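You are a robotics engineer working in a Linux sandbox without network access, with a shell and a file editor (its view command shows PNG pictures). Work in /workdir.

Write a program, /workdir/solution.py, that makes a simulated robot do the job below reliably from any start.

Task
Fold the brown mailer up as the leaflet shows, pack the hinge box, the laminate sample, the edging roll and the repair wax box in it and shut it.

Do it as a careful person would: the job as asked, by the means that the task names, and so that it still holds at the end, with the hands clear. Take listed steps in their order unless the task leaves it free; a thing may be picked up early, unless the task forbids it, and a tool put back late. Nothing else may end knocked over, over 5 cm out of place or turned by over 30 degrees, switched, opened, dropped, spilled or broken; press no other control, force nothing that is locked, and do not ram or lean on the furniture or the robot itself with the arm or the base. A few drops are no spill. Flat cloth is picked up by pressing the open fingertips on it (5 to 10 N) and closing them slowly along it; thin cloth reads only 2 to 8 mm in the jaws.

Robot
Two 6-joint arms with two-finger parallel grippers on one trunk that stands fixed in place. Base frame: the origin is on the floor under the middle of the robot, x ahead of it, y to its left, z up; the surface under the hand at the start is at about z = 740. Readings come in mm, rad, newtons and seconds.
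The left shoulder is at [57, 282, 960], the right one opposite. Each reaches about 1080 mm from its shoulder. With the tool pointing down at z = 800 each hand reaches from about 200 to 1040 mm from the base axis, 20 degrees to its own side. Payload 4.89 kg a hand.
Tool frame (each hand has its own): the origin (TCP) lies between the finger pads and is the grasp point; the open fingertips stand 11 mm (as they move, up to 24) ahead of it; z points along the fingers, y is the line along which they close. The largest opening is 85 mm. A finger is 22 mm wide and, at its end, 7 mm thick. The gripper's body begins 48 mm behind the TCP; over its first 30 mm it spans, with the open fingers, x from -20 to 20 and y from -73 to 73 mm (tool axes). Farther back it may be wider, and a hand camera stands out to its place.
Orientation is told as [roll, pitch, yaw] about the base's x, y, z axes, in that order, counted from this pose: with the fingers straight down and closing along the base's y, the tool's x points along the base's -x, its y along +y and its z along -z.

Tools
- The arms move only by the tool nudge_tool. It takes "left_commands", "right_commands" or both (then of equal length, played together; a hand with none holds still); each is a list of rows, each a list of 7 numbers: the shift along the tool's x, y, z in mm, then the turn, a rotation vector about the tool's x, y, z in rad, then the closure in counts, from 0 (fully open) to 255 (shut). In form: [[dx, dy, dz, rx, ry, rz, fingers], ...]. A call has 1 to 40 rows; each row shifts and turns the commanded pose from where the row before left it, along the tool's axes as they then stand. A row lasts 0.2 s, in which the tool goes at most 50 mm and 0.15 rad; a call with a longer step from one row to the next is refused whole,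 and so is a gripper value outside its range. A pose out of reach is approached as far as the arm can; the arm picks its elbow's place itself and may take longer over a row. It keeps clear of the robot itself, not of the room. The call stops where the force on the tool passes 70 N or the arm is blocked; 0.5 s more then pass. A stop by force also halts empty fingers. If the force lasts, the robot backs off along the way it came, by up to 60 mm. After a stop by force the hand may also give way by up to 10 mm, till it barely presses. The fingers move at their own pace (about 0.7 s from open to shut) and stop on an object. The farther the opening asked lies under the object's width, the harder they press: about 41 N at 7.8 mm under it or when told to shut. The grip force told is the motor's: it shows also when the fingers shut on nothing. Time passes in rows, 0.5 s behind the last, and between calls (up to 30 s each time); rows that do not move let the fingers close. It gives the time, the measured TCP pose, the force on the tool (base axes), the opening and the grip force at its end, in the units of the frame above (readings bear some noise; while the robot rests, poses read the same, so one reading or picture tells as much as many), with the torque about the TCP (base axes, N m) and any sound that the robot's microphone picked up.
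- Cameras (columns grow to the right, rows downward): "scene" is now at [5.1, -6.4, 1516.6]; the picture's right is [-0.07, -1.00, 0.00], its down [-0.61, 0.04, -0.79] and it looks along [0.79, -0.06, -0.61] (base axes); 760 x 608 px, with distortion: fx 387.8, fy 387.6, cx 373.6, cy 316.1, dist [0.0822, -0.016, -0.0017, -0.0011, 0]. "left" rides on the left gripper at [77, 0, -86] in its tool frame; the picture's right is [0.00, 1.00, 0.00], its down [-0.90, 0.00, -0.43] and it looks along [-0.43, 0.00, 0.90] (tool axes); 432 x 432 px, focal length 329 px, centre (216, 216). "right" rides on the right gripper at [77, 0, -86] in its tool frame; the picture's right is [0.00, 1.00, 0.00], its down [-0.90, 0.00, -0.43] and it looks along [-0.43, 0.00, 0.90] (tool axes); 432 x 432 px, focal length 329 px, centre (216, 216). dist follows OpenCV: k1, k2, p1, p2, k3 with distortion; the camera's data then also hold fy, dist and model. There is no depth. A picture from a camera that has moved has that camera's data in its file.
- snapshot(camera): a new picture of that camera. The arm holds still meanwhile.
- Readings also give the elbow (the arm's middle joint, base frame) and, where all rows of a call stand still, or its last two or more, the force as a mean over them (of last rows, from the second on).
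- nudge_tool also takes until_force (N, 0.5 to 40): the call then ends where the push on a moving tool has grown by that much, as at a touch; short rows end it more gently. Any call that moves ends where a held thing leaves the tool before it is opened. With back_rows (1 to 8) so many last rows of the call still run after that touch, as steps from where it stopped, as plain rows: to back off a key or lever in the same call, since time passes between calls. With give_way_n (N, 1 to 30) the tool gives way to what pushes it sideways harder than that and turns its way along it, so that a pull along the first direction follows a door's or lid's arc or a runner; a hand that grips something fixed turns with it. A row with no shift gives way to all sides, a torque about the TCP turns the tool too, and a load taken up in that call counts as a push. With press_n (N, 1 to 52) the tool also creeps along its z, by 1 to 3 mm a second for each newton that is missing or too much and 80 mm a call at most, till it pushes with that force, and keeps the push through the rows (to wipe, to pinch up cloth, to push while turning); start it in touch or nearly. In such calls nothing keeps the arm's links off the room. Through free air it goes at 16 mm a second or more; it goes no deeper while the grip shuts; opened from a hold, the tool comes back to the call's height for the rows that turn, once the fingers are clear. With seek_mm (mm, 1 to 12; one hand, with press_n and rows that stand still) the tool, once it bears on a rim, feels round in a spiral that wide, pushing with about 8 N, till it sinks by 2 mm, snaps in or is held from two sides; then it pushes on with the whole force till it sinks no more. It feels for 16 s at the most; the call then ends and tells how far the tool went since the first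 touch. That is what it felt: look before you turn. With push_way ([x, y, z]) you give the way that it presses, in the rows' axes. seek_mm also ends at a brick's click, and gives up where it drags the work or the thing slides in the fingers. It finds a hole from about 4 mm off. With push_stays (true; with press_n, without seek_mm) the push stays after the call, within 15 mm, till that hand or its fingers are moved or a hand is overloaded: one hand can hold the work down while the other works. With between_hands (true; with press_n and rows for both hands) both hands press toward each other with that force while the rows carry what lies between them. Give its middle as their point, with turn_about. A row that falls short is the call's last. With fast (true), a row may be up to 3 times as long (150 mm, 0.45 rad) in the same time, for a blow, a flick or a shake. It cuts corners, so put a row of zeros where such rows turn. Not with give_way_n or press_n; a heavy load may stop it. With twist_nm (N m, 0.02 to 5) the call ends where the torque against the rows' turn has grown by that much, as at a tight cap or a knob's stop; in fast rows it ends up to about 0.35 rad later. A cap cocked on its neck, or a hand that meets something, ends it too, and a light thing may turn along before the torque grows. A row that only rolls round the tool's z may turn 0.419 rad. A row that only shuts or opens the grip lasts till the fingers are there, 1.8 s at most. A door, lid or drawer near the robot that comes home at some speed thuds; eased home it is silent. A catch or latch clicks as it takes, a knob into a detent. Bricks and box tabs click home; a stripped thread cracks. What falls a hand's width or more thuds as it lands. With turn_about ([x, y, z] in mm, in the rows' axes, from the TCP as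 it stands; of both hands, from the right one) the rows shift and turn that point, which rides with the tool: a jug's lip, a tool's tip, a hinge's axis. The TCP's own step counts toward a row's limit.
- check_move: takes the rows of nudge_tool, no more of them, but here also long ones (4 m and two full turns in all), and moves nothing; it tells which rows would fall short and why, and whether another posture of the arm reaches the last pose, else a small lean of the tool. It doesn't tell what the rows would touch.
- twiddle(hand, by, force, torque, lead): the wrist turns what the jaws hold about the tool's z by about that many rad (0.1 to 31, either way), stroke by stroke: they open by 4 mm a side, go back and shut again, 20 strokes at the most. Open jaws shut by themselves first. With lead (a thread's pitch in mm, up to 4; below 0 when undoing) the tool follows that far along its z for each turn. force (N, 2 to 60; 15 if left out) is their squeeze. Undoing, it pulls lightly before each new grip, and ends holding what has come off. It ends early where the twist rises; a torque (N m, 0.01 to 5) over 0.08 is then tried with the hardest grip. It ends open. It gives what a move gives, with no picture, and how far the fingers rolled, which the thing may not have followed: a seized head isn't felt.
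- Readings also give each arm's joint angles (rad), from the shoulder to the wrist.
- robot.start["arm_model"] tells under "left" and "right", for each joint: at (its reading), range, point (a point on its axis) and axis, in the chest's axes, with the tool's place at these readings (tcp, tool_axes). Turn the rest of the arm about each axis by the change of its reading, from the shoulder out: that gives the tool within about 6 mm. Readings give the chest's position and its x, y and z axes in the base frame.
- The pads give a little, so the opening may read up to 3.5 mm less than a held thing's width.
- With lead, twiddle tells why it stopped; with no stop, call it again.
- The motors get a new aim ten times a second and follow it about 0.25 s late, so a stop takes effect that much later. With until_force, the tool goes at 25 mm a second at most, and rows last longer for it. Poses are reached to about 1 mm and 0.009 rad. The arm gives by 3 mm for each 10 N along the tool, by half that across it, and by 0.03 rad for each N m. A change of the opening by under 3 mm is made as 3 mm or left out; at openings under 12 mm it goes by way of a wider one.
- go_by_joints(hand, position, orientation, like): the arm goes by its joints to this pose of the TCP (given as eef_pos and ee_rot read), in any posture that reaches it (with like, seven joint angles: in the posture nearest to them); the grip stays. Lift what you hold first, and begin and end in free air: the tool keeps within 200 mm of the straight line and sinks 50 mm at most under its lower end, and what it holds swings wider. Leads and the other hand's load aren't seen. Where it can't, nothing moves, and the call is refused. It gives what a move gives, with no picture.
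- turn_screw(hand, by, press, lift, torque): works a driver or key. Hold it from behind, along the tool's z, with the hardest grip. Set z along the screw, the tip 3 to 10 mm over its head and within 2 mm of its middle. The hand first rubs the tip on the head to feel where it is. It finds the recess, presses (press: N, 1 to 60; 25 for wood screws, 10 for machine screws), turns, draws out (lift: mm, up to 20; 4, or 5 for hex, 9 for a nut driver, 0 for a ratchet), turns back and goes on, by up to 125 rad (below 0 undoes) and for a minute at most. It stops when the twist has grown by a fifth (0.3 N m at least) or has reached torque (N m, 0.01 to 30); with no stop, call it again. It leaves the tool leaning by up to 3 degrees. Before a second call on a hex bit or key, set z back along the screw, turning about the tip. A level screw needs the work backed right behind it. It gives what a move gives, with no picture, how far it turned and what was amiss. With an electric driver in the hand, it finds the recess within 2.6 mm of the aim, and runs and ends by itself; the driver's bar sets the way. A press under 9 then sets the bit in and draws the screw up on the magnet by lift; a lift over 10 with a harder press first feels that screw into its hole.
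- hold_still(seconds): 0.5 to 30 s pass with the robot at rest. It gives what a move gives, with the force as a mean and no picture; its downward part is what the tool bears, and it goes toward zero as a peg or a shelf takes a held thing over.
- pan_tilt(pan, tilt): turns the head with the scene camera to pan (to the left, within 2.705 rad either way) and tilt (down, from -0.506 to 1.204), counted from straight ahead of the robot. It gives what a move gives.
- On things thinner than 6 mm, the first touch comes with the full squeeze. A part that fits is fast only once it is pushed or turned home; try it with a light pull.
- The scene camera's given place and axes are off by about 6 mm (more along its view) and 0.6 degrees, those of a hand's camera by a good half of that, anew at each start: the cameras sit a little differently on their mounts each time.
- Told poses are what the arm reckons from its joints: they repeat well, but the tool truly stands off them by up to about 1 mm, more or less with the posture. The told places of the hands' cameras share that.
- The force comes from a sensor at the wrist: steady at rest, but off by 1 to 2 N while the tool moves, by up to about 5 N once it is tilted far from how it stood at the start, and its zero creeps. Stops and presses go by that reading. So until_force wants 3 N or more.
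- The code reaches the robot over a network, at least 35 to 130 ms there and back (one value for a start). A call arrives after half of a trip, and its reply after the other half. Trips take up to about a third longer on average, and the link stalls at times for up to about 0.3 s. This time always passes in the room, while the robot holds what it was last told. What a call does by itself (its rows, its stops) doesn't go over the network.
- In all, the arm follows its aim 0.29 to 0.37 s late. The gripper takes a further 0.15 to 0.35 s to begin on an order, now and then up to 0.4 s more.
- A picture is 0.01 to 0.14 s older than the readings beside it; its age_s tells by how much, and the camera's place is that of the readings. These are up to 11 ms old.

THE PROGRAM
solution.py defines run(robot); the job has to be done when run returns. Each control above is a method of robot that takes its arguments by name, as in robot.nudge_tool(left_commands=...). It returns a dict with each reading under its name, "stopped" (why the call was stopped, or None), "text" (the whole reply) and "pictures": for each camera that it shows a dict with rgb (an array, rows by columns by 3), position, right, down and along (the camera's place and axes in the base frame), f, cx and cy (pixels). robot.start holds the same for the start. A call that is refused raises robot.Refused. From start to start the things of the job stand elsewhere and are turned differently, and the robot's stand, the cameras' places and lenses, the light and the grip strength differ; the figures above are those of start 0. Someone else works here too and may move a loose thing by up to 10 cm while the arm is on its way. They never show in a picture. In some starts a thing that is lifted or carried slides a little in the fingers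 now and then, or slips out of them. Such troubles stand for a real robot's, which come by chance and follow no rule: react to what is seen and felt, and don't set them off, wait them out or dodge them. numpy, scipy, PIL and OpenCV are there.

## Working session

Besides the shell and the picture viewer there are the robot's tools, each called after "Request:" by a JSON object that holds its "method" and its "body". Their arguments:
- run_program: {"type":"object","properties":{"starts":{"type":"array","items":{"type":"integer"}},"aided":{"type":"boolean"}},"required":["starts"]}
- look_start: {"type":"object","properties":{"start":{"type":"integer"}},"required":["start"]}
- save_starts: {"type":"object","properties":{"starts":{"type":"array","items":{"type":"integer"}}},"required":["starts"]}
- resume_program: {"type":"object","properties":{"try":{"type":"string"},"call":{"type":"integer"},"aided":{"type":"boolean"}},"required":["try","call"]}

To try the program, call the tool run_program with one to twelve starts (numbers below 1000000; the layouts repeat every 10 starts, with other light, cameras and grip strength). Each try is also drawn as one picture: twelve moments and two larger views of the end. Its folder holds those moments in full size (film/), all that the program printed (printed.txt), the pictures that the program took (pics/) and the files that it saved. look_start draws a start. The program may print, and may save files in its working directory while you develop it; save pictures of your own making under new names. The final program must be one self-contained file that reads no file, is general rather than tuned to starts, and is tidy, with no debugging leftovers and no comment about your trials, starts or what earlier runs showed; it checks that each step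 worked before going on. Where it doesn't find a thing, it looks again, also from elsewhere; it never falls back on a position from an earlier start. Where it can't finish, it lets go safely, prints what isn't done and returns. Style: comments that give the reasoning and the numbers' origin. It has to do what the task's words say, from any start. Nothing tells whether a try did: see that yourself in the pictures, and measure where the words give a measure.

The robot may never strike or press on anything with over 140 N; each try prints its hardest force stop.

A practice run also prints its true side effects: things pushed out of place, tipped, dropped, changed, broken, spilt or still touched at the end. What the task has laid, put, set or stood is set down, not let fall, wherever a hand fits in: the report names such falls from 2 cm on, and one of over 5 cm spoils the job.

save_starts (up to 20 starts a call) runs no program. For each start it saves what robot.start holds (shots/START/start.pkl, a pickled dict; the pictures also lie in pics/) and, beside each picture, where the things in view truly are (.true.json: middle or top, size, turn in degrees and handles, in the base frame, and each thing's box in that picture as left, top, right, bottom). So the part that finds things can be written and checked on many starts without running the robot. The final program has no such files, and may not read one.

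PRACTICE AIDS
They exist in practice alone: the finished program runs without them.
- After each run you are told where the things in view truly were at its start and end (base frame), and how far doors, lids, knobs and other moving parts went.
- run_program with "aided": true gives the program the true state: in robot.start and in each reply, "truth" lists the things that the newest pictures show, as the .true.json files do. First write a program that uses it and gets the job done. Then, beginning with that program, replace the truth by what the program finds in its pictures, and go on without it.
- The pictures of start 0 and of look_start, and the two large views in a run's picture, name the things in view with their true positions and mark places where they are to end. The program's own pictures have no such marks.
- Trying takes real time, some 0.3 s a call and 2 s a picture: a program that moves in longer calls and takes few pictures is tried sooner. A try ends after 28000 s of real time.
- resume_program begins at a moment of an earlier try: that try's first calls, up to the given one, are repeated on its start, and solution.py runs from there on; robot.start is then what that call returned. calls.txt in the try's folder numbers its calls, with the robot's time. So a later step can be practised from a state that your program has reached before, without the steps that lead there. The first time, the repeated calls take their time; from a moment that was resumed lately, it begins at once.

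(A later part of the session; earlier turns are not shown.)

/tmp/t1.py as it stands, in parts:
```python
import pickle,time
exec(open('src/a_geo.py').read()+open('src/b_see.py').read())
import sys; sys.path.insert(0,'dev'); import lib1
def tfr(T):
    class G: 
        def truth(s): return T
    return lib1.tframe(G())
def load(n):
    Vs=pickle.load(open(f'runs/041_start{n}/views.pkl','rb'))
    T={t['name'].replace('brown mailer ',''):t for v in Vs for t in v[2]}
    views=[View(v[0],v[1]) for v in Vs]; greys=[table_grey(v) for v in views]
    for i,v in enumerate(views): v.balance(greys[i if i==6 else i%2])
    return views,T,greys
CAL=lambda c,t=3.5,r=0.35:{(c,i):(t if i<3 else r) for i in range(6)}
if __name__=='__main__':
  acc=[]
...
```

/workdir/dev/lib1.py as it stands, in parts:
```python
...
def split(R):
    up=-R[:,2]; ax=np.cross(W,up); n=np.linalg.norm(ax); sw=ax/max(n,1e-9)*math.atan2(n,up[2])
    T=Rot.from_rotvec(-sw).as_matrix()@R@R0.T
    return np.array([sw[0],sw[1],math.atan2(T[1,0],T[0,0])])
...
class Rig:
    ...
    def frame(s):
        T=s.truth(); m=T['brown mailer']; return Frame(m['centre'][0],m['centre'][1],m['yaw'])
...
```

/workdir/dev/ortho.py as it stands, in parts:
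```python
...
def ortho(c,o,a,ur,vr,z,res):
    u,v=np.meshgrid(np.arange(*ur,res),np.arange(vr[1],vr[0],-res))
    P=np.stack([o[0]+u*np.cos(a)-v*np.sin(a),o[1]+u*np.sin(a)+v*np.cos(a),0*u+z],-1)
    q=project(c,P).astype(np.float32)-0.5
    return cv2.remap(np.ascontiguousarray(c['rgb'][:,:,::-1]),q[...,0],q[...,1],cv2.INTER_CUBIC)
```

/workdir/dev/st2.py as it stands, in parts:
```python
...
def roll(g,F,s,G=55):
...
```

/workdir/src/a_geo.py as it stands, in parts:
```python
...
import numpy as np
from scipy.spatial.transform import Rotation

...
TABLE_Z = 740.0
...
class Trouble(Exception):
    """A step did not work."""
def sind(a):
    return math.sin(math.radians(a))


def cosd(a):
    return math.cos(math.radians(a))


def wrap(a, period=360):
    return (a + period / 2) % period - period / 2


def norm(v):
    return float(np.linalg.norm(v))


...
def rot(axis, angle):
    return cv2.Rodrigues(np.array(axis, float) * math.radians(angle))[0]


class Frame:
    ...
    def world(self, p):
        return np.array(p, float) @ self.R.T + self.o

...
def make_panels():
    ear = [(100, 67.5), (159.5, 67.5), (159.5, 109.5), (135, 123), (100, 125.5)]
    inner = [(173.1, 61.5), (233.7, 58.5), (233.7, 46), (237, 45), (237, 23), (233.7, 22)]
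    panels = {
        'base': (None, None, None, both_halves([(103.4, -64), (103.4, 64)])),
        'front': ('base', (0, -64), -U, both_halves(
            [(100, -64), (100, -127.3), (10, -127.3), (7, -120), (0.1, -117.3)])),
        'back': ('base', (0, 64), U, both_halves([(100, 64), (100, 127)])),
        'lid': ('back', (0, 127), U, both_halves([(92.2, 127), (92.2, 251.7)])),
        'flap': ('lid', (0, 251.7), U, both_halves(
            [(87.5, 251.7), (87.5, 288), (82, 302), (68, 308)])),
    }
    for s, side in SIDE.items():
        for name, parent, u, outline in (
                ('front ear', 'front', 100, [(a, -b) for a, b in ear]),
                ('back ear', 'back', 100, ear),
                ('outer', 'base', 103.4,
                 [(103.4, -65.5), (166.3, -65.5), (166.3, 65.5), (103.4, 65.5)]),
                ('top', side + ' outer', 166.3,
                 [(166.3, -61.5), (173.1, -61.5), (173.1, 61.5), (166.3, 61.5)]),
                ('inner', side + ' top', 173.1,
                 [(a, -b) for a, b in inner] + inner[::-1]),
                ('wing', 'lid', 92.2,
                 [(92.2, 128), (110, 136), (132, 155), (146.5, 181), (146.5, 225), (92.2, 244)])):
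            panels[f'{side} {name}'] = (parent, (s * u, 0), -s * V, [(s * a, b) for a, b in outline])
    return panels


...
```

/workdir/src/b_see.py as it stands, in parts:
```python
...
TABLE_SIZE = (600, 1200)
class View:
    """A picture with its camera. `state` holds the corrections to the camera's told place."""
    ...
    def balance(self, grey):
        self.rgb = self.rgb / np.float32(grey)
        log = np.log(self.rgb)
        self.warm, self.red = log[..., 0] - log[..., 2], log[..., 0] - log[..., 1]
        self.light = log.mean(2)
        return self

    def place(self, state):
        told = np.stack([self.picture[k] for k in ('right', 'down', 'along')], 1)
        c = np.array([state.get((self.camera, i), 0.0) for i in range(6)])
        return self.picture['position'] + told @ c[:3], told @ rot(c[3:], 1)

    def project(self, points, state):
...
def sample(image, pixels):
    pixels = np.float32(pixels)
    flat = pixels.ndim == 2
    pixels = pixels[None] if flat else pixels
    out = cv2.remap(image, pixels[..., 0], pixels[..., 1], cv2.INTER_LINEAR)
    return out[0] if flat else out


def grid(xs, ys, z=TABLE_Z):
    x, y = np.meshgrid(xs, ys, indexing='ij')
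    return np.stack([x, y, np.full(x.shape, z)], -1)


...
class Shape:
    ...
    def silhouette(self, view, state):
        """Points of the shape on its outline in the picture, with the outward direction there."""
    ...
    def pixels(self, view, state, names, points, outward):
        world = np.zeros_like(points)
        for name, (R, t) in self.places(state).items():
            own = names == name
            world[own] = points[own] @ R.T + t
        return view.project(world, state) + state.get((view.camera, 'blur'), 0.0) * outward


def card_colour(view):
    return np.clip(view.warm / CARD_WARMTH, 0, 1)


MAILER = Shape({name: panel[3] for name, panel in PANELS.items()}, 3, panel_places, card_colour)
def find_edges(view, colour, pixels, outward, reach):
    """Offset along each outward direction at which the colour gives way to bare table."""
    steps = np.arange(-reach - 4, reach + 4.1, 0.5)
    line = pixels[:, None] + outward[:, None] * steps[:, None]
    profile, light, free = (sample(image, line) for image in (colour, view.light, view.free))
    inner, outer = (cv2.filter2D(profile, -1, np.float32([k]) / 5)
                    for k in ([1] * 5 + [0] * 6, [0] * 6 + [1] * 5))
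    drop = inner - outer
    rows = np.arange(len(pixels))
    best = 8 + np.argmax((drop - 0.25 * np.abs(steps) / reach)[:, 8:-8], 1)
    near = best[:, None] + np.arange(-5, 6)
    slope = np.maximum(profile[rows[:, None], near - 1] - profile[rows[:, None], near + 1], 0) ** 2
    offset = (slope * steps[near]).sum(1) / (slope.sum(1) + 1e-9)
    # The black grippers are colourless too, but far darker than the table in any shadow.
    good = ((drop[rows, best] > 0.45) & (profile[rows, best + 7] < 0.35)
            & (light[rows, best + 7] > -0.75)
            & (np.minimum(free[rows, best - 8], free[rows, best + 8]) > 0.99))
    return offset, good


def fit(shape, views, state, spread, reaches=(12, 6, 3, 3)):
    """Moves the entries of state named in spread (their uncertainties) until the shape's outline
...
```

```bash
cd /workdir && cat > /tmp/t2.py <<'E'
exec(open('/tmp/t1.py').read().split("if __name__")[0])
from collections import defaultdict
def go(detail=False):
  res=defaultdict(list); cs=[]; side=[]
  for n in range(10,20):
    views,T,greys=load(n); F=tfr(T); st={'x':F.o[0],'y':F.o[1],'yaw':F.yaw}
    s2,ag=fit(MAILER,views[:6],st,{**CAL('left'),**CAL('right'),('left','blur'):1,('right','blur'):1,'x':.3,'y':.3,'yaw':.1})
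    cs+=[[s2[(c,i)] for i in (*range(6),'blur')] for c in ('left','right')]
    for v in views[:6]:
        nm,pt,o=MAILER.silhouette(v,s2)
        if not len(nm): continue
        px=MAILER.pixels(v,s2,nm,pt,o); off,g=find_edges(v,MAILER.colour(v),px,o,3)
        lo=pt*[1,1,0]; d=((MAILER.pixels(v,s2,nm,lo,o)-MAILER.pixels(v,s2,nm,lo+[0,0,3],o))*o).sum(1); side+=list(zip(d[g],off[g]))
        for a,p,f in zip(nm[g],pt[g],off[g]):
            C=MAILER.corners[a][:,:2]; D=np.roll(C,-1,0)-C; t=np.clip(((p[:2]-C)*D).sum(1)/(D*D).sum(1),0,1); k=np.argmin(np.linalg.norm(C+D*t[:,None]-p[:2],axis=1))
            m=C[k]+D[k]/2; res[(a.replace('left ','').replace('right ',''),round(abs(m[0])),round(m[1]))].append(f)
  cs=np.array(cs); print('L',np.round(cs[0::2].mean(0),2),'R',np.round(cs[1::2].mean(0),2),'sd',np.round(cs.std(0),2))
  side=np.array(side); print('by side face',[(a,round(float(np.median(side[(side[:,0]>a-.25)&(side[:,0]<a+.25),1])),2)) for a in (-1.5,-1,-.5,0,.5,1,1.5)],'mad',np.round(1.5*np.median(abs(side[:,1])),3),len(side))
  if detail:
    for k,r in sorted(res.items()):
      if len(r)>40: print(k,len(r),np.round(np.median(r),2),end=' ; ')
  print()
go(True)
MAILER.colour=lambda v:np.clip(np.maximum(v.warm/0.42,0),-1,1.5); go()
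def c2(v):
    d=v.rgb[...,0]-v.rgb[...,2]; return np.clip(d/np.maximum(cv2.dilate(cv2.blur(d,(3,3)),np.ones((9,9))),0.2),0,1)
MAILER.colour=c2; go()
E
python3 /tmp/t2.py; python3 - <<'E'
import pickle,cv2
V=pickle.load(open('/workdir/runs/041_start10/views.pkl','rb'))
a=V[3][1]['rgb'][20:150,120:260]; b=V[2][1]['rgb'][130:260,130:270]
import numpy as np
cv2.imwrite('/tmp/s.png',cv2.resize(np.hstack([a,b])[...,::-1],None,fx=5,fy=5,interpolation=cv2.INTER_NEAREST))
E
```

```text
L [-1.53 -0.86 -0.64  0.1   0.01  0.06 -0.73] R [ 1.69  1.05  0.66  0.08  0.07  0.05 -0.78] sd [2.28 1.79 2.58 0.18 0.19 0.13 0.12]
by side face [(-1.5, -0.05), (-1, -0.01), (-0.5, -0.03), (0, 0.01), (0.5, 0.01), (1, -0.08), (1.5, -0.24)] mad 0.254 9760
('back ear', 118, 124) 337 -0.21 ; ('back ear', 147, 116) 424 -0.2 ; ('back ear', 160, 88) 566 0.14 ; ('flap', 0, 308) 589 0.04 ; ('flap', 75, 305) 139 0.01 ; ('flap', 85, 295) 138 0.0 ; ('flap', 88, 270) 295 0.05 ; ('front', 4, -119) 59 -0.81 ; ('front', 8, -124) 105 -0.69 ; ('front', 55, -127) 914 -0.01 ; ('front ear', 118, -124) 307 -0.04 ; ('front ear', 147, -116) 270 -0.07 ; ('front ear', 160, -88) 421 0.14 ; ('inner', 203, -60) 684 0.05 ; ('inner', 203, 60) 799 -0.09 ; ('inner', 234, -52) 110 0.23 ; ('inner', 234, 0) 533 0.26 ; ('inner', 234, 52) 112 0.28 ; ('inner', 235, -22) 47 0.15 ; ('inner', 235, 46) 45 -0.11 ; ('inner', 237, -34) 242 -0.11 ; ('inner', 237, 34) 236 -0.11 ; ('lid', 92, 189) 63 0.21 ; ('outer', 135, -66) 52 0.04 ; ('outer', 135, 66) 66 -0.17 ; ('outer', 166, 0) 43 0.38 ; ('top', 170, -62) 52 0.02 ; ('top', 170, 62) 71 -0.15 ; ('wing', 119, 234) 596 0.33 ; ('wing', 121, 146) 412 0.07 ; ('wing', 139, 168) 386 -0.55 ; ('wing', 146, 203) 516 -0.24 ; 
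L [-1.55 -0.87 -0.68  0.1   0.01  0.06 -0.74] R [ 1.69  1.04  0.65  0.08  0.07  0.05 -0.78] sd [2.29 1.79 2.57 0.18 0.19 0.13 0.12]
by side face [(-1.5, -0.04), (-1, -0.01), (-0.5, -0.03), (0, 0.01), (0.5, 0.01), (1, -0.07), (1.5, -0.26)] mad 0.25 9766

L [-1.38 -1.12 -0.21  0.1  -0.01  0.06 -0.59] R [ 1.59  0.77  1.    0.07  0.09  0.04 -0.61] sd [2.21 1.78 2.45 0.18 0.19 0.13 0.11]
by side face [(-1.5, -0.11), (-1, -0.01), (-0.5, -0.03), (0, 0.04), (0.5, 0.02), (1, -0.1), (1.5, -0.31)] mad 0.267 9505
```

View /tmp/s.png

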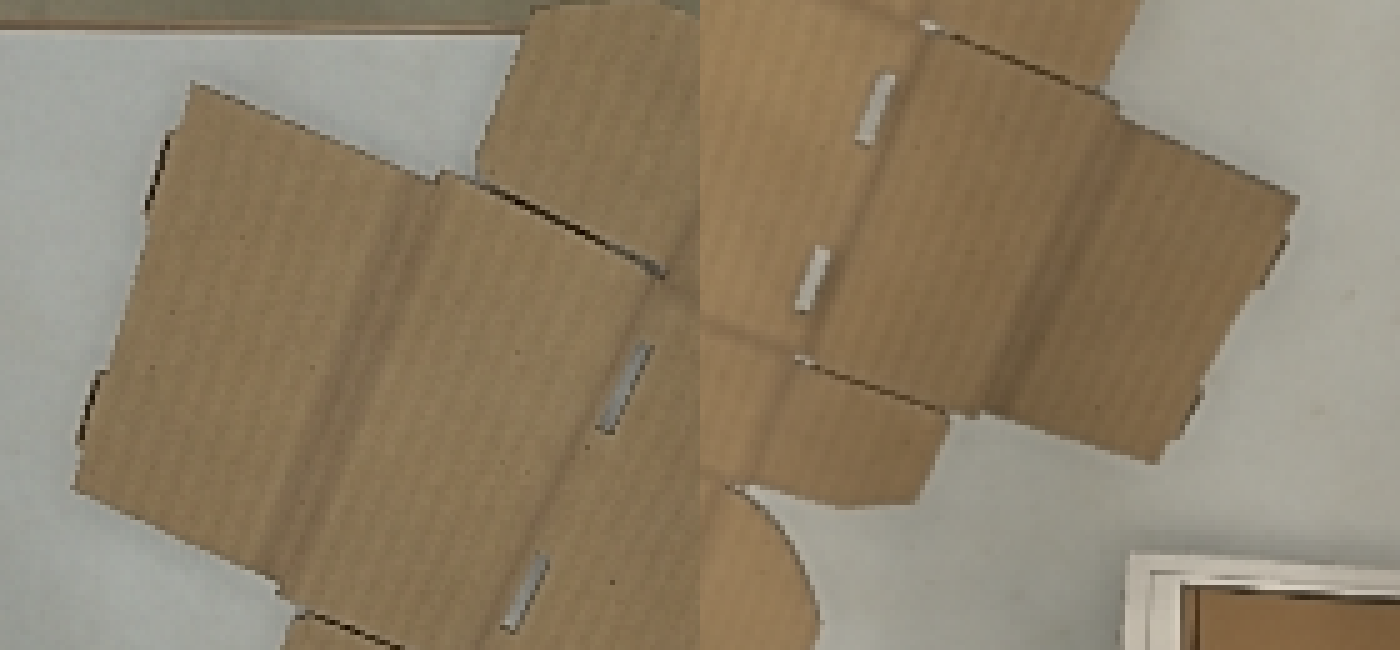

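```bash
cd /workdir && python3 - <<'E'
s=open('src/a_geo.py').read()
s=s.replace("(132, 155), (146.5, 181), (146.5, 225), (92.2, 244)","(131.5, 155.5), (146, 182), (146.2, 225.5),\n                  (92.2, 244.4)").replace("(135, 123), (100, 125.5)","(135, 122.7), (100, 125.3)").replace("(159.5, 67.5), (159.5, 109.5)","(159.7, 67.5), (159.7, 109.2)").replace("(233.7, 58.5), (233.7, 46), (237, 45), (237, 23), (233.7, 22)","(234, 58.5), (234, 46), (237, 45), (237, 23), (234, 22)")
open('src/a_geo.py','w').write(s)
s=open('src/a_geo.py').read().replace("from scipy.spatial.transform","from scipy.optimize import least_squares\nfrom scipy.spatial.transform")
open('src/a_geo.py','w').write(s)
E
cat > src/c_find.py <<'E'


def find_table(view, state):
    """x of the table's front edge and y of its middle. The grey top ends in brown at its front
    (a wooden edge) and at its left (the side of the next table)."""
    xs, ys = np.arange(450, 760, 2.0), np.arange(-450, 450, 10.0)
    edge = grey_end(view, state, grid(xs[::-1], ys).swapaxes(0, 1))[0]
    xs, ys = np.arange(edge + 40, edge + 300, 10.0), np.arange(350, 800, 2.0)
    return edge, grey_end(view, state, grid(xs, ys))[1] - TABLE_SIZE[1] / 2


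def grey_end(view, state, lines):
    """The place at which most of these parallel lines on the table pass from grey to brown."""
    pixels = view.project(lines, state)
    brown = np.clip(sample(view.warm, pixels) / 0.25, 0, 1)
    rise = cv2.filter2D(brown, -1, np.float32([[-1] * 8 + [0] + [2] * 4]) / 8, anchor=(8, 0))
    rise[cv2.erode(sample(view.free, pixels), np.ones((1, 17))) < 0.99] = 0
    step = int(np.argmax(np.maximum(rise, 0).sum(0)[8:-6])) + 8
    slope = np.maximum(np.diff(brown[rise[:, step] > 0.3, step - 5:step + 6].sum(0)), 0) ** 2
    if slope.sum() < 1:
        raise Trouble('the edge of the table is not in sight')
    near = lines[0, step - 5:step + 6]
    return slope @ (near[1:] + near[:-1]) / 2 / slope.sum()


def on_table(points, table, margin=0):
    x, y = points[..., 0] - table[0], points[..., 1] - table[1]
    return (x > margin) & (x < TABLE_SIZE[0] - margin) & (abs(y) < TABLE_SIZE[1] / 2 - margin)


def find_blank(view, state, table):
    """Pose of the flat blank and how well it matches (1 at best): a map of the table is searched
    for card inside its outline and none in a band around it, at every turn."""
    cell, half = 4, 85
    xs, ys = (np.arange(a, b, cell) for a, b in ((table[0] - 400, table[0] + 1000),
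                                                 (table[1] - 800, table[1] + 800)))
    points = grid(xs, ys)
    pixels = view.project(points, state)
    card = np.float32((2 * sample(card_colour(view), pixels) - 1) * on_table(points, table))
    best = (-1, 0, 0, 0)
    for yaw in range(-180, 180, 4):
        inside = np.zeros((2 * half + 1,) * 2, np.float32)
        for corners in MAILER.corners.values():
            cells = (corners @ rot(W, yaw).T)[:, 1::-1] / cell + half
            cv2.fillPoly(inside, [np.round(cells).astype(np.int32)], 1)
        pattern = 2 * inside - cv2.dilate(inside, np.ones((11, 11)))
        _, top, _, (j, i) = cv2.minMaxLoc(cv2.matchTemplate(card, pattern, cv2.TM_CCORR))
        best = max(best, (top / np.abs(pattern).sum(), xs[i + half], ys[j + half], yaw))
    return dict(zip(('x', 'y', 'yaw'), map(float, best[1:]))), best[0]


# The things to pack: colour and size (length, width, height), measured in the pictures.
ITEMS = {'hinge box': ('blue', (80, 45, 18)), 'repair wax box': ('red', (70, 35, 17)),
         'laminate sample': ('brown', (70, 45, 18)), 'edging roll': ('brown', (54, 54, 19))}
ROLL = 'edging roll'


class Item:
    def __init__(self, name, size, x, y, yaw, misfit=0.0):
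        self.name, self.size, self.misfit = name, size, misfit
        self.frame, self.xy = Frame(x, y, yaw), np.array([x, y])

    def footprint(self):
        a, b = self.size[0] / 2, self.size[1] / 2
        if self.name == ROLL and a == b:
            return self.frame.world([(a * cosd(t), a * sind(t), 0) for t in range(0, 360, 15)])
        return self.frame.world([(a, b, 0), (-a, b, 0), (-a, -b, 0), (a, -b, 0)])


def colour_mask(view, colour):
    """Log(red / green) is 0.18 for the card, 0.32 for the two brown things and over 0.6 for the
    wax box. The white labels lie within a coloured border, so they don't matter to a hull."""
    if colour == 'blue':
        mask = view.warm < -0.25
    elif colour == 'red':
        mask = view.red > 0.48
    else:
        red = cv2.GaussianBlur(view.red, (0, 0), 0.8)
        mask = (red > 0.245) & (red < 0.5) & (view.warm > 0.3)
    mask = cv2.morphologyEx(np.uint8(mask & (view.free > 0) & (view.light > -1.9)),
                            cv2.MORPH_OPEN, np.ones((2, 2)), anchor=(0, 0))
    return cv2.morphologyEx(np.roll(mask, (1, 1), (0, 1)), cv2.MORPH_CLOSE, np.ones((5, 5)))


def on_plane(view, state, pixel, z):
    """The point at height z that a pixel shows, found by Newton's method for any lens."""
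    eye, axes = view.place(state)
    c = view.picture
    ray = axes @ ((pixel[0] - c['cx']) / c['f'], (pixel[1] - c['cy']) / c['f'], 1)
    point = eye + ray * (z - eye[2]) / min(ray[2], -0.05)
    for _ in range(3):
        at, dx, dy = view.project([point, point + U, point + V], state)
        point[:2] += np.linalg.lstsq(np.stack([dx - at, dy - at], 1), pixel - at, rcond=None)[0]
    return point


def fit_item(view, state, name, size, hull, middle, floor):
    """Lays a block of this size so that it reaches as far as the hull in 24 directions."""
    ways = np.array([(cosd(a), sind(a)) for a in range(0, 360, 15)]).T
    seen = (hull @ ways).max(0) + 0.5
    scale = norm(middle - view.place(state)[0]) / view.picture['f']

    def misses(p):
        foot = Item(name, size, *p[:3]).footprint() + floor * W
        reach = (view.project(np.vstack([foot, foot + size[2] * W]), state) @ ways).max(0)
        return np.append((reach + p[3] - seen) * scale, p[3] * 2)

    yaw = min(range(0, 180, 15), key=lambda a: norm(misses((*middle[:2], a, 0))))
    best = least_squares(misses, (*middle[:2], yaw, 0), loss='soft_l1', max_nfev=25)
    return Item(name, size, *best.x[:3], misfit=float(np.sqrt(np.mean(best.fun ** 2))))


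def find_item(view, state, name, allowed, floor=0.0, sizes=None):
    """Best match for the item among the patches of its colour at allowed places, or None."""
    colour, size = ITEMS[name]
    count, labels, stats, centres = cv2.connectedComponentsWithStats(colour_mask(view, colour))
    found = []
    for k in range(1, count):
        if stats[k, cv2.CC_STAT_AREA] < 25:
            continue
        middle = on_plane(view, state, centres[k], TABLE_Z + floor + size[2] / 2)
        hull = cv2.convexHull(cv2.findNonZero(np.uint8(labels == k)))[:, 0]
        area = cv2.contourArea(hull) * (norm(middle - view.place(state)[0]) / view.picture['f']) ** 2
        if 600 < area < 9000 and allowed(middle):
            found += [fit_item(view, state, name, s, hull, middle, floor) for s in sizes or [size]]
    return min(found, key=lambda item: item.misfit, default=None)
E
sed -i "s#open('src/b_see.py').read())#open('src/b_see.py').read()+open('src/c_find.py').read())#" /tmp/t1.py
cat > /tmp/t3.py <<'E'
exec(open('/tmp/t1.py').read().split("if __name__")[0])
for n in range(10,20):
    views,T,greys=load(n); F=tfr(T); t0=time.time()
    tab=find_table(views[6],{}); st,sc=find_blank(views[6],{},tab)
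    s2,ag=fit(MAILER,views[:6],{**st,('left','blur'):-.75,('right','blur'):-.75},{**CAL('left',2.5,.25),**CAL('right',2.5,.25),'x':20,'y':20,'yaw':5},(16,10,6,3,3))
    s2,ag2=fit(MAILER,views[6:],s2,{**CAL('scene',5,.5),('scene','blur'):1},(8,4,2,2))
    print(n,'tab',np.round(tab),np.round(find_table(views[6],s2)),[round(grey_end(v,s2,grid(np.arange(tab[0]+50,tab[0]-50,-1.),np.arange(-450,450,10.)).swapaxes(0,1))[0],1) for v in views[:4]],'coarse',np.round([st['x']-F.o[0],st['y']-F.o[1],wrap(st['yaw']-F.yaw),sc],2),'fine',np.round([s2['x']-F.o[0],s2['y']-F.o[1],wrap(s2['yaw']-F.yaw)],2),ag,ag2,round(time.time()-t0,1))
    o='   '
    for nm in ITEMS:
        o+=nm[:3]
        for v in (views[6],views[0 if ITEMS[nm][0]!='brown' else 1]):
            it=find_item(v,s2,nm,lambda p:on_table(p,tab,20))
            o+=' None' if it is None else f" ({it.xy[0]-T[nm]['centre'][0]:.0f},{it.xy[1]-T[nm]['centre'][1]:.0f},{0 if nm==ROLL else wrap(it.frame.yaw-T[nm]['yaw'],180):.0f}|{it.misfit:.1f})"
        o+='; '
    print(o)
E
python3 /tmp/t3.py | sed 's/np.float64//g'
```

```text
10 tab [586.  -6.] [578. -30.] [(578.5), (578.4), (578.5), (578.6)] coarse [17.98 17.14 -2.69  0.85] fine [ 3.62 -0.92 -0.06] 1009 307 0.7
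   hin (4,-1,0|1.1) (4,-1,-0|0.8); rep (0,-11,-21|4.4) (9,-11,0|4.6); lam (7,-4,-3|2.5) (6,-1,-1|1.6); edg (0,0,0|1.0) (3,-0,0|0.9); 
11 tab [620. -78.] [623. -74.] [(625.1), (624.5), (625.7), (625.0)] coarse [ 2.55 -2.45 -0.22  0.81] fine [ 0.56 -0.29 -0.03] 900 259 0.7
   hin (-5,5,3|3.1) (-4,0,1|3.2); rep (-8,6,-2|3.2) (-5,2,-1|3.0); lam (11,-5,23|2.4) (5,-2,5|2.6); edg (2,-5,0|1.4) (1,-0,0|1.1); 
12 tab [568. -30.] [572. -22.] [(575.1), (575.7), (575.0), (575.6)] coarse [ 1.46 -1.84 -0.56  0.86] fine [ 0.99  0.56 -0.1 ] 1048 313 0.7
   hin (1,5,-5|1.6) (-16,-7,11|6.1); rep (-10,6,5|3.4) (-2,7,1|3.7); lam (8,-9,1|3.4) (4,-0,-3|1.8); edg (1,-2,0|1.0) (2,1,0|0.8); 
13 tab [623. -67.] [623. -74.] [(624.3), (625.3), (624.5), (625.1)] coarse [ 6.34  9.14 -0.5   0.85] fine [0.36 1.32 0.08] 952 278 0.7
   hin (-0,3,-0|1.4) (12,6,2|4.4); rep None (-4,4,3|3.3); lam (5,-2,4|3.2) (4,1,-2|1.8); edg (1,1,0|1.5) (1,1,0|1.1); 
14 tab [619.  24.] [623.  25.] [(622.5), (622.8), (622.6), (622.7)] coarse [-1.97  3.07  1.07  0.76] fine [-1.53  1.45 -0.03] 857 252 0.7
   hin (-6,-4,-7|3.0) (-3,-2,-7|3.2); rep None (-6,-5,-7|3.7); lam (4,1,1|2.3) (0,1,-1|2.1); edg (-1,2,0|1.3) (-1,1,0|0.9); 
15 tab [596.  23.] [578.  19.] [(577.8), (577.3), (577.8), (577.3)] coarse [30.08 -5.   -1.29  0.83] fine [ 2.83 -0.05  0.02] 999 314 0.7
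   hin (-2,1,7|3.3) (-1,3,4|3.2); rep None (7,8,-0|3.6); lam (8,-2,3|2.2) (5,-1,0|1.9); edg (2,1,0|1.0) (4,-0,0|0.9); 
16 tab [576.   9.] [573.  21.] [(573.2), (573.7), (573.5), (574.0)] coarse [ 6.97 -9.71 -0.68  0.85] fine [-0.72  0.25 -0.05] 961 283 0.7
   hin (-8,-0,0|3.6) (-9,4,-0|4.0); rep None (-6,4,7|3.5); lam (4,-2,6|3.3) (2,0,-2|1.7); edg (-1,0,0|1.0) (1,1,0|0.9); 
17 tab [593.  30.] [573.  20.] [(573.1), (573.6), (573.1), (573.4)] coarse [22.86  4.16 -0.86  0.84] fine [-1.41  0.26  0.02] 1034 317 0.7
   hin (-4,0,2|1.9) (11,8,2|5.0); rep None (-1,7,-0|3.2); lam (4,-1,2|2.7) (1,1,-1|1.3); edg (-3,1,0|1.4) (-1,1,0|0.9); 
18 tab [578. -90.] [571. -86.] [(569.5), (570.7), (569.3), (570.7)] coarse [ 5.05 -9.97  0.45  0.89] fine [-4.52 -2.9   0.01] 993 323 0.6
   hin (-12,-3,-3|2.7) (-13,0,5|4.2); rep (-13,-1,8|3.0) (-9,5,5|3.9); lam (-1,-4,-12|2.4) (-1,-4,-1|2.1); edg (-4,-0,0|1.3) (-2,-3,0|1.0); 
19 tab [ 563. -127.] [ 572. -129.] [(574.5), (574.5), (574.2), (574.3)] coarse [-11.14   3.74   0.56   0.78] fine [-0.91 -0.62  0.09] 965 291 0.6
   hin (-1,-0,2|1.1) (11,-10,1|5.4); rep (-11,-4,1|3.1) (-6,-5,-2|2.9); lam (7,-5,-2|1.9) (3,-2,1|1.9); edg (0,-2,0|1.1) (1,-1,0|0.9); 
```

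```bash
cd /workdir && ls runs/036_start4/pics runs/038_start4/pics | grep -E "left.png|right.png|:" | tr '\n' ' '; python3 - <<'E'
import glob,cv2,numpy as np
fs=sorted(glob.glob('/workdir/runs/038_start4/pics/*left.png')+glob.glob('/workdir/runs/038_start4/pics/*right.png'))
ims=[cv2.imread(f) for f in fs][:16]
while len(ims)%4: ims.append(0*ims[0])
cv2.imwrite('/tmp/s.png',np.vstack([np.hstack([i[:330] for i in ims[k:k+4]]) for k in range(0,len(ims),4)]))
E
```

```text
runs/036_start4/pics: 211_left.png 217_left.png 219_left.png 230_left.png 234_left.png 240_left.png 242_left.png 259_left.png 271_right.png 277_right.png runs/038_start4/pics: 212_left.png 222_left.png 228_left.png 231_left.png 242_left.png 247_left.png 253_left.png 257_left.png 267_left.png 280_right.png 289_right.png 295_right.png 298_right.png 309_right.png 314_right.png 320_right.png 323_right.png 331_right.png 
```

View /tmp/s.png

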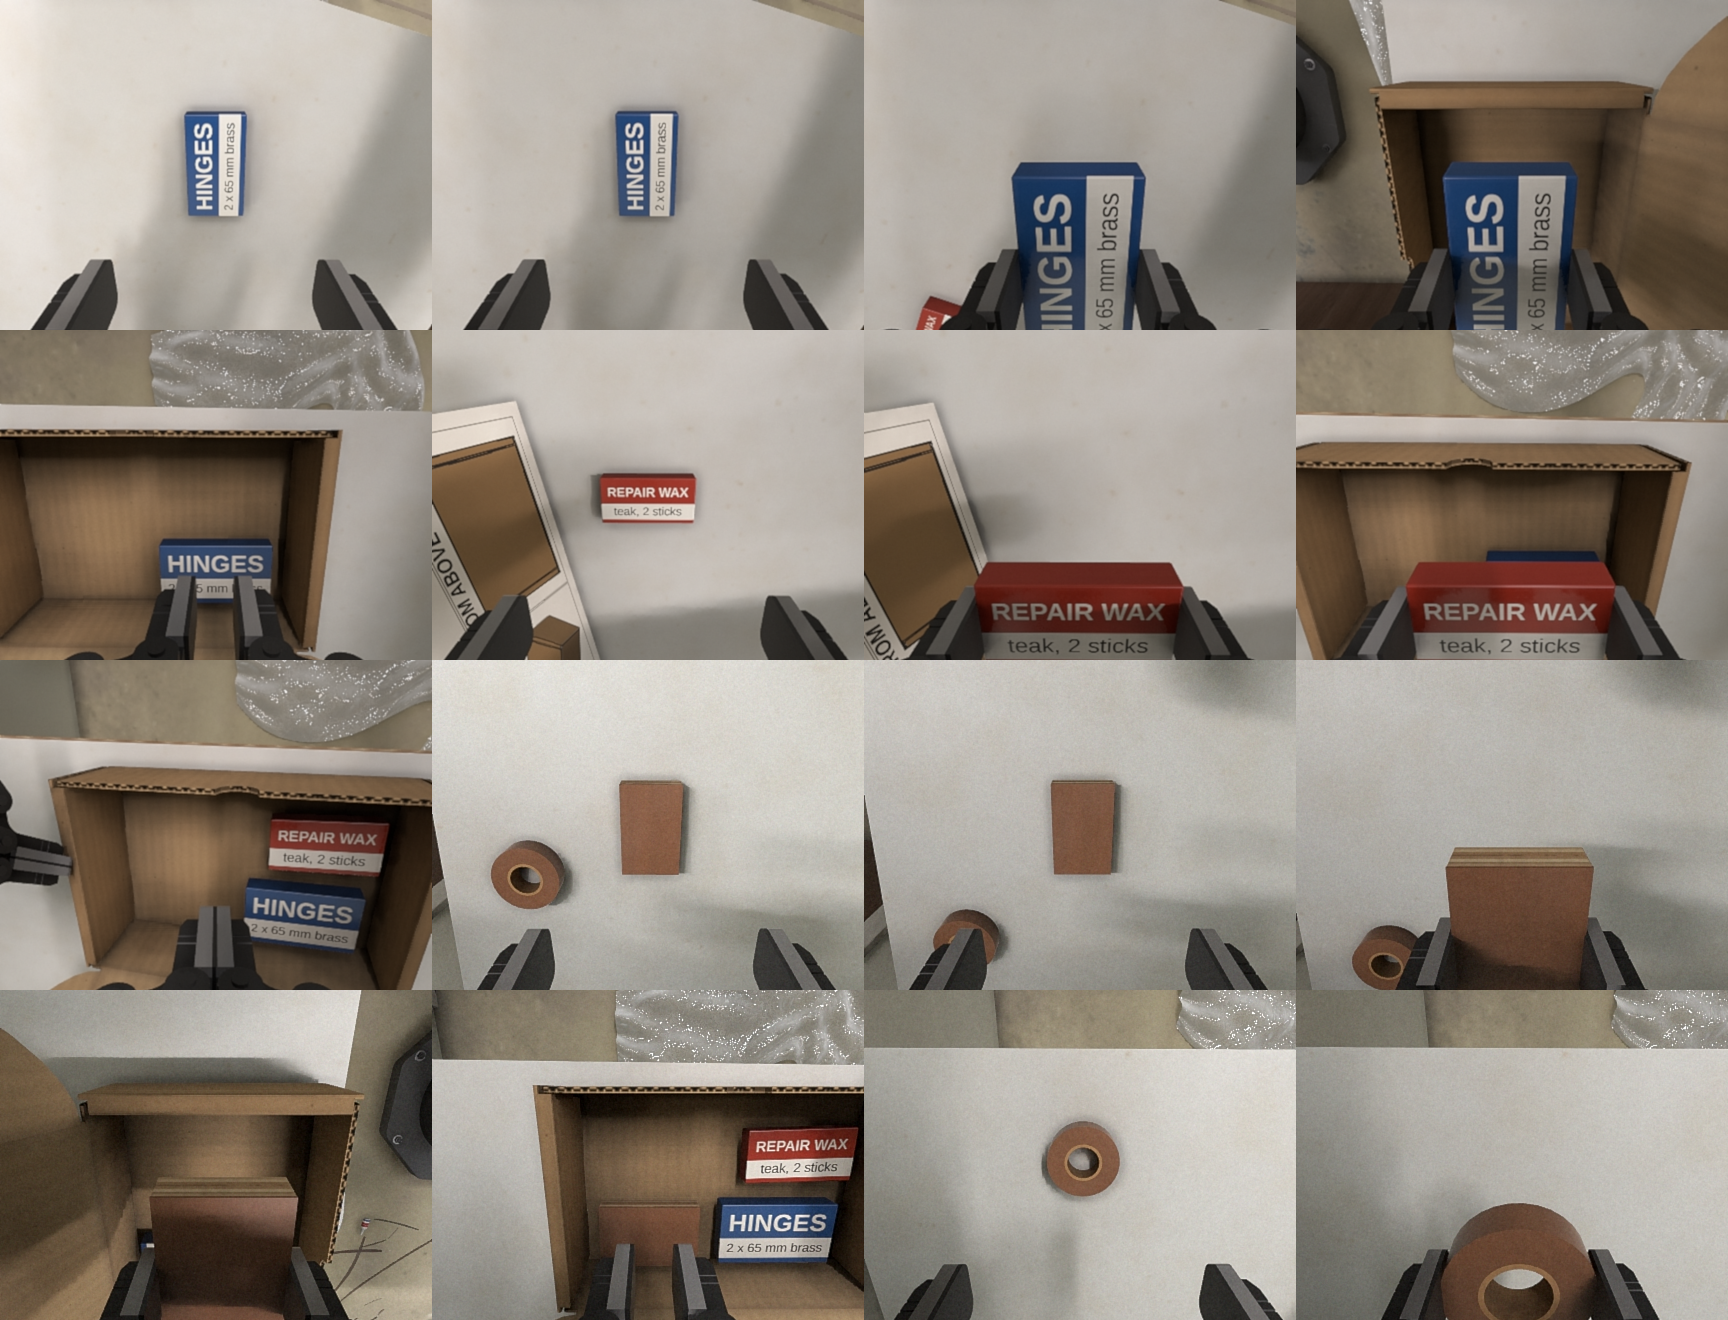

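```bash
cd /workdir && python3 - <<'E'
s=open('src/c_find.py').read()
a=s.index("def colour_mask"); b=s.index("def on_plane")
s=s[:a]+'''def colour_masks(view, colour):
    """Pixels that are surely, and that are faintly, of a colour. Log(red / green) is 0.18 for the
    card and 0.32 for the two brown things: under 0.6 of the warmth for both, but not for red."""
    if colour == 'blue':
        strength, sure, faint = -view.warm, 0.5, 0.2
    elif colour == 'red':
        strength, sure, faint = view.red - 0.6 * view.warm, 0.2, 0.075
    else:
        strength, sure, faint = view.red * (view.red < 0.7 * view.warm + 0.03), 0.275, 0.245
    strength = cv2.GaussianBlur(strength * (view.free > 0) * (view.light > -2.1), (0, 0), 0.7)
    return np.uint8(strength > sure), np.uint8(strength > faint)


'''+s[b:]
s=s.replace('''        reach = (view.project(np.vstack([foot, foot + size[2] * W]), state) @ ways).max(0)
''','''        corners = np.vstack([foot + low * W, foot + size[2] * W])
        reach = (view.project(corners, state) @ ways).max(0)
''').replace('''    def misses(p):''','''    low = size[2] if name == 'laminate sample' else 0    # its sides are bare plywood

    def misses(p):''')
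a=s.index("    count, labels, stats, centres"); 
s=s[:a]+'''    sure, faint = colour_masks(view, colour)
    count, labels, stats, centres = cv2.connectedComponentsWithStats(faint)
    areas = stats[:, cv2.CC_STAT_AREA]
    found = []
    for k in np.flatnonzero(np.bincount(labels[sure > 0], minlength=count) > 12):
        middle = on_plane(view, state, centres[k], TABLE_Z + floor + size[2] / 2)
        scale = norm(middle - view.place(state)[0]) / view.picture['f']
        if not (350 < areas[k] * scale ** 2 < 7000 and allowed(middle)):
            continue
        patch = labels == k
        if colour != 'brown':
            # A white band 18 mm wide parts a thin coloured line from the rest of a box's top.
            apart = cv2.distanceTransform(np.uint8(~patch), cv2.DIST_L2, 3) * scale
            patch = (apart < 24) & (faint > 0) & (areas[labels] > 5)
        hull = cv2.convexHull(cv2.findNonZero(np.uint8(patch)))[:, 0]
        found += [fit_item(view, state, name, s, hull, middle, floor) for s in sizes or [size]]
    return min(found, key=lambda item: item.misfit, default=None)
'''
open('src/c_find.py','w').write(s)
s=open('src/b_see.py').read()
s=s.replace("        self.light = log.mean(2)\n","        # Exposure changes from picture to picture, so lightness counts from its bright parts.\n        self.light = log.mean(2) - np.percentile(log.mean(2)[self.free > 0], 85)\n").replace("> -0.75)","> -0.85)")
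open('src/b_see.py','w').write(s)
E
sed -i "s/'x':20,'y':20,'yaw':5},(16,10,6,3,3))/'x':.3,'y':.3,'yaw':5},(16,10,6,3,3))/; s/{\*\*st,('left'/{**st,'x':F.o[0],'y':F.o[1],('left'/" /tmp/t3.py
python3 /tmp/t3.py | grep hin
cat > /tmp/t4.py <<'E'
exec(open('/tmp/t1.py').read().split("if __name__")[0])
import glob,ortho,os
def lv(f,grey=None):
    c=ortho.load(f[:-4]); c={k:(np.array(v) if isinstance(v,list) else v) for k,v in c.items()}; return View(f[:-4].split('_')[-1],c)
G={'left':lv('runs/038_start4/pics/222_left.png'),'right':lv('runs/038_start4/pics/289_right.png')}
G={k:np.median(v.rgb[:250].reshape(-1,3),0) for k,v in G.items()}
for f in sorted(glob.glob('runs/038_start4/pics/*t.png')):
    v=lv(f); v.balance(G[v.camera]); o=os.path.basename(f)
    for nm in ITEMS:
        it=find_item(v,{},nm,lambda p:True)
        if it: o+=f" {nm[:3]} {np.round(it.xy,1)} {it.frame.yaw:.0f} |{it.misfit:.1f}"
    print(o)
E
python3 /tmp/t4.py
```

```text
   hin (-0,-1,1|0.9) (0,-0,0|0.8); rep (0,-2,-1|2.0) (0,-1,1|0.7); lam (-5,2,4|1.9) (-3,0,2|1.2); edg (-2,2,0|0.8) (-0,0,0|0.9); 
   hin (-6,4,4|3.0) (-4,0,2|2.8); rep (-5,4,2|2.4) (-4,1,2|2.7); lam (-152,-56,64|3.2) (-3,1,-1|1.5); edg (-0,-3,0|1.7) (-0,0,0|1.1); 
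   hin (-1,2,8|1.7) (-3,-1,1|2.1); rep None (-3,4,13|3.5); lam (-3,-3,12|3.4) (-3,2,3|1.3); edg (0,-3,0|1.1) (1,0,0|0.8); 
   hin (-3,-0,4|1.4) (0,-0,-0|0.8); rep None (-3,2,3|2.6); lam (-2,1,3|1.9) (-0,1,1|1.3); edg (0,-0,0|1.8) (0,-0,0|1.1); 
   hin (-1,-1,-3|1.6) (1,0,-1|1.2); rep None (-3,-1,-8|2.4); lam (-101,-46,55|3.7) (-3,-0,-1|1.2); edg (1,0,0|1.3) (1,-0,0|0.9); 
   hin (-5,-1,6|3.0) (-3,2,5|3.2); rep None (1,0,-1|0.9); lam (-4,3,-5|2.2) (-2,-1,-0|1.3); edg (0,2,0|1.0) (1,-0,0|0.8); 
   hin (-7,-0,0|3.2) (-1,2,1|1.3); rep None (-3,2,6|2.5); lam (-4,2,7|2.3) (-1,1,1|1.1); edg (-0,-0,0|1.1) (1,1,0|0.8); 
   hin (-5,-3,5|1.4) (1,0,0|1.1); rep None (-0,-0,-1|0.9); lam (-3,1,2|1.9) (-1,1,0|1.0); edg (-0,1,0|1.3) (1,1,0|0.9); 
   hin (-7,0,-4|2.9) (-9,3,5|4.1); rep None (-3,3,4|2.6); lam (-115,-44,-80|3.0) (-2,1,-1|1.2); edg (-0,1,0|0.9) (2,0,0|1.0); 
   hin (-1,1,1|1.0) (2,-2,1|1.5); rep (-7,-2,4|2.5) (-1,-1,-1|1.1); lam (-2,2,-10|2.9) (-1,2,-1|1.0); edg (1,-2,0|0.9) (2,-0,0|0.9); 
212_left.png hin [749.  359.4] 15 |0.5
222_left.png hin [748.7 359.4] 15 |0.4
228_left.png
231_left.png lam [655.1  46. ] 83 |10.3 edg [653.9  46.9] 15 |13.9
242_left.png hin [734.   45.7] 91 |4.0 lam [703.  -95.2] 171 |11.2 edg [706.1 -97.3] 89 |18.4
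247_left.png rep [930.4 272.3] 171 |0.6
253_left.png
257_left.png hin [717.7  45.4] 91 |9.9 lam [690.9 110. ] 8 |4.8 edg [690.8 112.1] 79 |10.3
267_left.png hin [736.9  45.7] 92 |4.1 rep [686.7  53.1] 96 |2.4 lam [691.5 105.5] 12 |8.2 edg [691.8 107.3] 140 |11.1
280_right.png lam [ 797.9 -328.7] 95 |0.6 edg [ 699.5 -381.8] 51 |1.6
289_right.png lam [ 794.9 -262.5] 96 |0.6 edg [ 794.8 -261.6] 111 |6.4
295_right.png
298_right.png lam [631.7 -36.9] 87 |9.2 edg [630.8 -37.7] 62 |14.4
309_right.png hin [738.4  52.4] 93 |4.4 rep [693.   57.8] 98 |6.5 lam [739.1 -40.2] 90 |1.8 edg [739.2 -40.3] 443 |8.2
314_right.png lam [ 701.9 -377.1] -6 |7.6 edg [ 702.  -376.9] 8 |0.9
320_right.png
323_right.png hin [728.1  55.5] 86 |6.2 rep [689.9  54.2] 103 |5.7 lam [669.2  35.8] 88 |7.0 edg [670.5  37.3] 169 |5.0
331_right.png hin [739.1  52.1] 92 |4.0 rep [687.1  58.4] 97 |3.2 lam [742.6 -40.5] 91 |0.9 edg [686.5 -23.2] 60 |1.1
```

```bash
cd /workdir && cat > src/d_arms.py <<'E'


# ---------------------------------------------------------------- moving
# A hand is named by its side s: +1 right, -1 left. A waypoint is (position, rotation) of the
# TCP in the room, with the opening as a third entry where it changes.

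FULL_GAP = 85.2


def ori(camera=-90, lean=0, toward=0):
    """Fingers down with the camera on the side `camera` (an azimuth, from u to v), and then the
    wrist leant toward the azimuth `toward`."""
    x = np.array([cosd(camera), sind(camera), 0])
    return rot((-sind(toward), cosd(toward), 0), lean) @ np.stack([x, np.cross(-W, x), -W], 1)


def az(s, azimuth):
    """An azimuth given for the right hand, mirrored for the left."""
    return azimuth if s > 0 else 180 - azimuth


def tips(gap, y=0.0):
    """The fingertips in the tool frame: they swing on 56.8 mm links, from 11 to 24 mm ahead."""
    return 0, y, math.sqrt(56.8 ** 2 - (gap / 2 - 5.4) ** 2) - 32.4


def standoff(normal, R):
    """From the middle of the card to the middle of the shut 22 x 14 mm fingertips touching it."""
    return 1.5 + 11 * abs(normal @ R[:, 0]) + 7 * abs(normal @ R[:, 1])


def split(R):
    """A rotation as lean and twist. Blending these never winds the wrist the long way round."""
    axis = np.cross(W, -R[:, 2])
    lean = axis / max(norm(axis), 1e-9) * math.atan2(norm(axis), -R[2, 2])
    twist = Rotation.from_rotvec(-lean).as_matrix() @ R @ TOOL_DOWN.T
    return np.array([lean[0], lean[1], math.atan2(twist[1, 0], twist[0, 0])])


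def join(a):
    return (Rotation.from_rotvec([a[0], a[1], 0])
            * Rotation.from_rotvec([0, 0, a[2]])).as_matrix() @ TOOL_DOWN


def rows_needed(a, b, step):
    """Rows between two waypoints, at most `step` mm and 0.12 rad each (0.15 is allowed)."""
    return max(1, math.ceil(max(norm(b[0] - a[0]) / step,
                                norm(split(b[1]) - split(a[1])) / 0.1217) - 1e-6))


def blend(a, b, n):
    sa, sb = split(a[1]), split(b[1])
    return [(a[0] + (b[0] - a[0]) * t, join(sa + (sb - sa) * t), a[2] + (b[2] - a[2]) * t)
            for t in np.arange(1, n + 1) / n]


def as_rows(start, way):
    rows, (p, R) = [], start[:2]
    for q, Q, gap in way:
        turn = Rotation.from_matrix(R.T @ Q).as_rotvec()
        closure = round(min(max(255 * (1 - gap / FULL_GAP), 0), 255))
        rows.append([*map(float, R.T @ (q - p)), *map(float, turn), int(closure)])
        p, R = q, Q
    return rows


class Slipped(Trouble):
    """The thing being carried has left the fingers."""


class Arms:
    def __init__(self, robot):
        self.robot, self.last = robot, robot.start
        self.aim = {s: (*self.pose(s), self.read(s, 'finger_gap')) for s in SIDE}
        self.clicks, self.carrying = 0, None

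    def read(self, s, name):
        return self.last[f'{SIDE[s]}_{name}']

    def pose(self, s):
        R = Rotation.from_euler('xyz', self.read(s, 'ee_rot')).as_matrix() @ TOOL_DOWN
        return np.array(self.read(s, 'eef_pos'), float), R

    def force(self, s):
        return np.array(self.read(s, 'wrist_force'))

    def height(self, s):
        """Of the shut fingertips over the table."""
        p, R = self.pose(s)
        return (p + R @ tips(0))[2] - TABLE_Z

    def shifted(self, s, shift):
        return self.aim[s][0] + shift, self.aim[s][1]

    def wait(self, seconds):
        self.last = self.robot.hold_still(seconds=seconds)

    def reaches(self, s, *way):
        poses = [self.aim[s]] + [(p, R, self.aim[s][2]) for p, R in way]
        dense = [w for a, b in zip(poses, poses[1:]) for w in blend(a, b, 6)]
        reply = self.robot.check_move(**{SIDE[s] + '_commands': as_rows(self.aim[s], dense)})
        return not falls_short(reply['text'])

    def play(self, ways, **options):
        rows = {SIDE[s] + '_commands': as_rows(self.aim[s], way) for s, way in ways.items()}
        self.last = self.robot.nudge_tool(**rows, **options)
        self.clicks += self.last['text'].count('click')
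        self.aim.update({s: way[-1] for s, way in ways.items()})
        stopped = self.last['stopped']
        if not stopped:
            if falls_short(self.last['text']):
                self.aim.update({s: (*self.pose(s), self.aim[s][2]) for s in ways})
                raise Trouble('a pose is out of reach')
            return None
        # After a stop both hands' commands count from where they are, so a hand that was
        # holding the mailer down has to be told to press again.
        row = re.search(r'row (\d+)', stopped)
        row = min(int(row.group(1)) if row else 1, *map(len, ways.values())) - 1
        idle = {s: aim for s, aim in self.aim.items() if s not in ways}
        self.aim = {s: (*self.pose(s), (ways[s][row] if s in ways else idle[s])[2]) for s in SIDE}
        for s, aim in idle.items():
            if 2 < norm(aim[0] - self.aim[s][0]) < 40:
                self.play({s: blend(self.aim[s], aim, 3)})
        return row, stopped

    def both(self, ways, step=45, rest=0, touch=None):
        """Takes each hand through its waypoints, in step with the other. With `touch` (N) the
        move ends at such a push; returns whether it did."""
        dense, now = {s: [] for s in ways}, {s: self.aim[s] for s in ways}
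        for i in range(max(map(len, ways.values()))):
            goal = {s: (*way[min(i, len(way) - 1)], now[s][2])[:3] for s, way in ways.items()}
            n = max(rows_needed(now[s], goal[s], step) for s in ways)
            for s in ways:
                dense[s] += blend(now[s], goal[s], n)
            now = goal
        dense = {s: way + way[-1:] * rest for s, way in dense.items()}
        while any(dense.values()):
            stop = self.play({s: way[:40] for s, way in dense.items()},
                             **({'until_force': touch} if touch else {}))
            if self.carrying and self.read(self.carrying, 'grip_force') < 5:
                self.carrying = None
                raise Slipped('a thing slipped out of the fingers')
            if not stop:
                dense = {s: way[40:] for s, way in dense.items()}
            elif 'left the tool' in stop[1]:
                # Card sliding out from between the fingers is part of folding: carry on.
                n = max(rows_needed(self.aim[s], way[stop[0]], step) for s, way in dense.items())
                dense = {s: blend(self.aim[s], way[stop[0]], n) + way[stop[0] + 1:]
                         for s, way in dense.items()}
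            elif touch:
                return True
            else:
                raise Trouble('the arm was stopped: ' + stop[1])
        return False

    def move(self, s, *way, gap=None, **options):
        """One hand through its waypoints; `gap` sets its opening from the first row on."""
        if gap is not None:
            self.aim[s] = (*self.aim[s][:2], gap)
        return self.both({s: list(way) or [self.aim[s]]}, **options)

    def lift(self, s, height):
        """Eases off whatever the hand presses on, then goes straight up."""
        p, R = self.pose(s)[0], self.aim[s][1]
        self.move(s, (p + 5 * W, R), step=8)
        self.move(s, (p + height * W, R), step=40)


def falls_short(text):
    return 'out of reach' in text or 'short' in text
E
grep -h "TEXT" runs/0[23]*/printed.txt | cut -c1-230 | sed 's/[0-9.-]\+/N/g' | sort | uniq -c | sort -rn | head -20; grep -il "check_move" runs/*/calls.txt | head -3; head -c 600 runs/039_start4/calls.txt
```

```text
      5 TEXT N ['stopped in row N (left hand): the force on the tool passed its limit at N N (the readings are from after the stop); the commanded']
      4 TEXT N ['stopped in row N (left hand): the held thing left the tool; the commanded pose is now the measured one']
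      3 TEXT N ['stopped in row N (right hand): the held thing left the tool; the commanded pose is now the measured one']
      2 TEXT N ['heard: click, click']
      1 TEXT N ['stopped in row N (left hand): the force on the tool passed its limit at N N (the readings are from after the stop); the commande']
      1 TEXT N ['right hand out of reach, approached as far as the arm can: row N (row N: the arm would meet the other arm; short by N mm and N']
      1 TEXT N ['right hand out of reach, approached as far as the arm can: row N (row N: joint N at its end (N is at the shoulder); short by N']
      1 TEXT N ['right hand out of reach, approached as far as the arm can: row N (row N: joint N at its end (N is at the shoulder); short by N mm and N rad)']
      1 TEXT N ['left hand out of reach, approached as far as the arm can: row N (row N: joint N at its end (N is at the shoulder); short by N ']
      1 TEXT N ['heard: thud, thud, thud']
      1 TEXT N ['heard: thud']
      1 TEXT N ['heard: thud', 'stopped in row N (right hand): the held thing left the tool; the commanded pose is now the measured one']
      1 TEXT N ['heard: thud', 'stopped in row N (left hand): the held thing left the tool; the commanded pose is now the measured one']
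runs/007_start5/calls.txt
1 2.6 s nudge_tool
2 3.8 s nudge_tool
3 7.4 s nudge_tool
4 8.9 s nudge_tool
5 9.9 s nudge_tool
6 11.1 s nudge_tool
7 13.3 s nudge_tool
8 14.7 s nudge_tool
9 15.8 s nudge_tool
10 17.0 s nudge_tool
11 19.2 s nudge_tool
12 20.6 s nudge_tool
13 20.7 s snapshot
14 20.8 s snapshot
15 24.6 s nudge_tool
16 26.9 s nudge_tool
17 29.9 s nudge_tool
18 32.1 s nudge_tool
19 33.5 s nudge_tool
20 35.0 s nudge_tool
21 35.8 s nudge_tool
22 37.8 s nudge_tool
23 39.2 s nudge_tool
24 43.5 s nudge_tool
25 47.5 s nudge_tool
26 48.5 s nudge_tool
27 50.0 s nudge_tool
28 51.0 s nudge_tool
29 52.2 s nudge_tool
30 53.4 s
```

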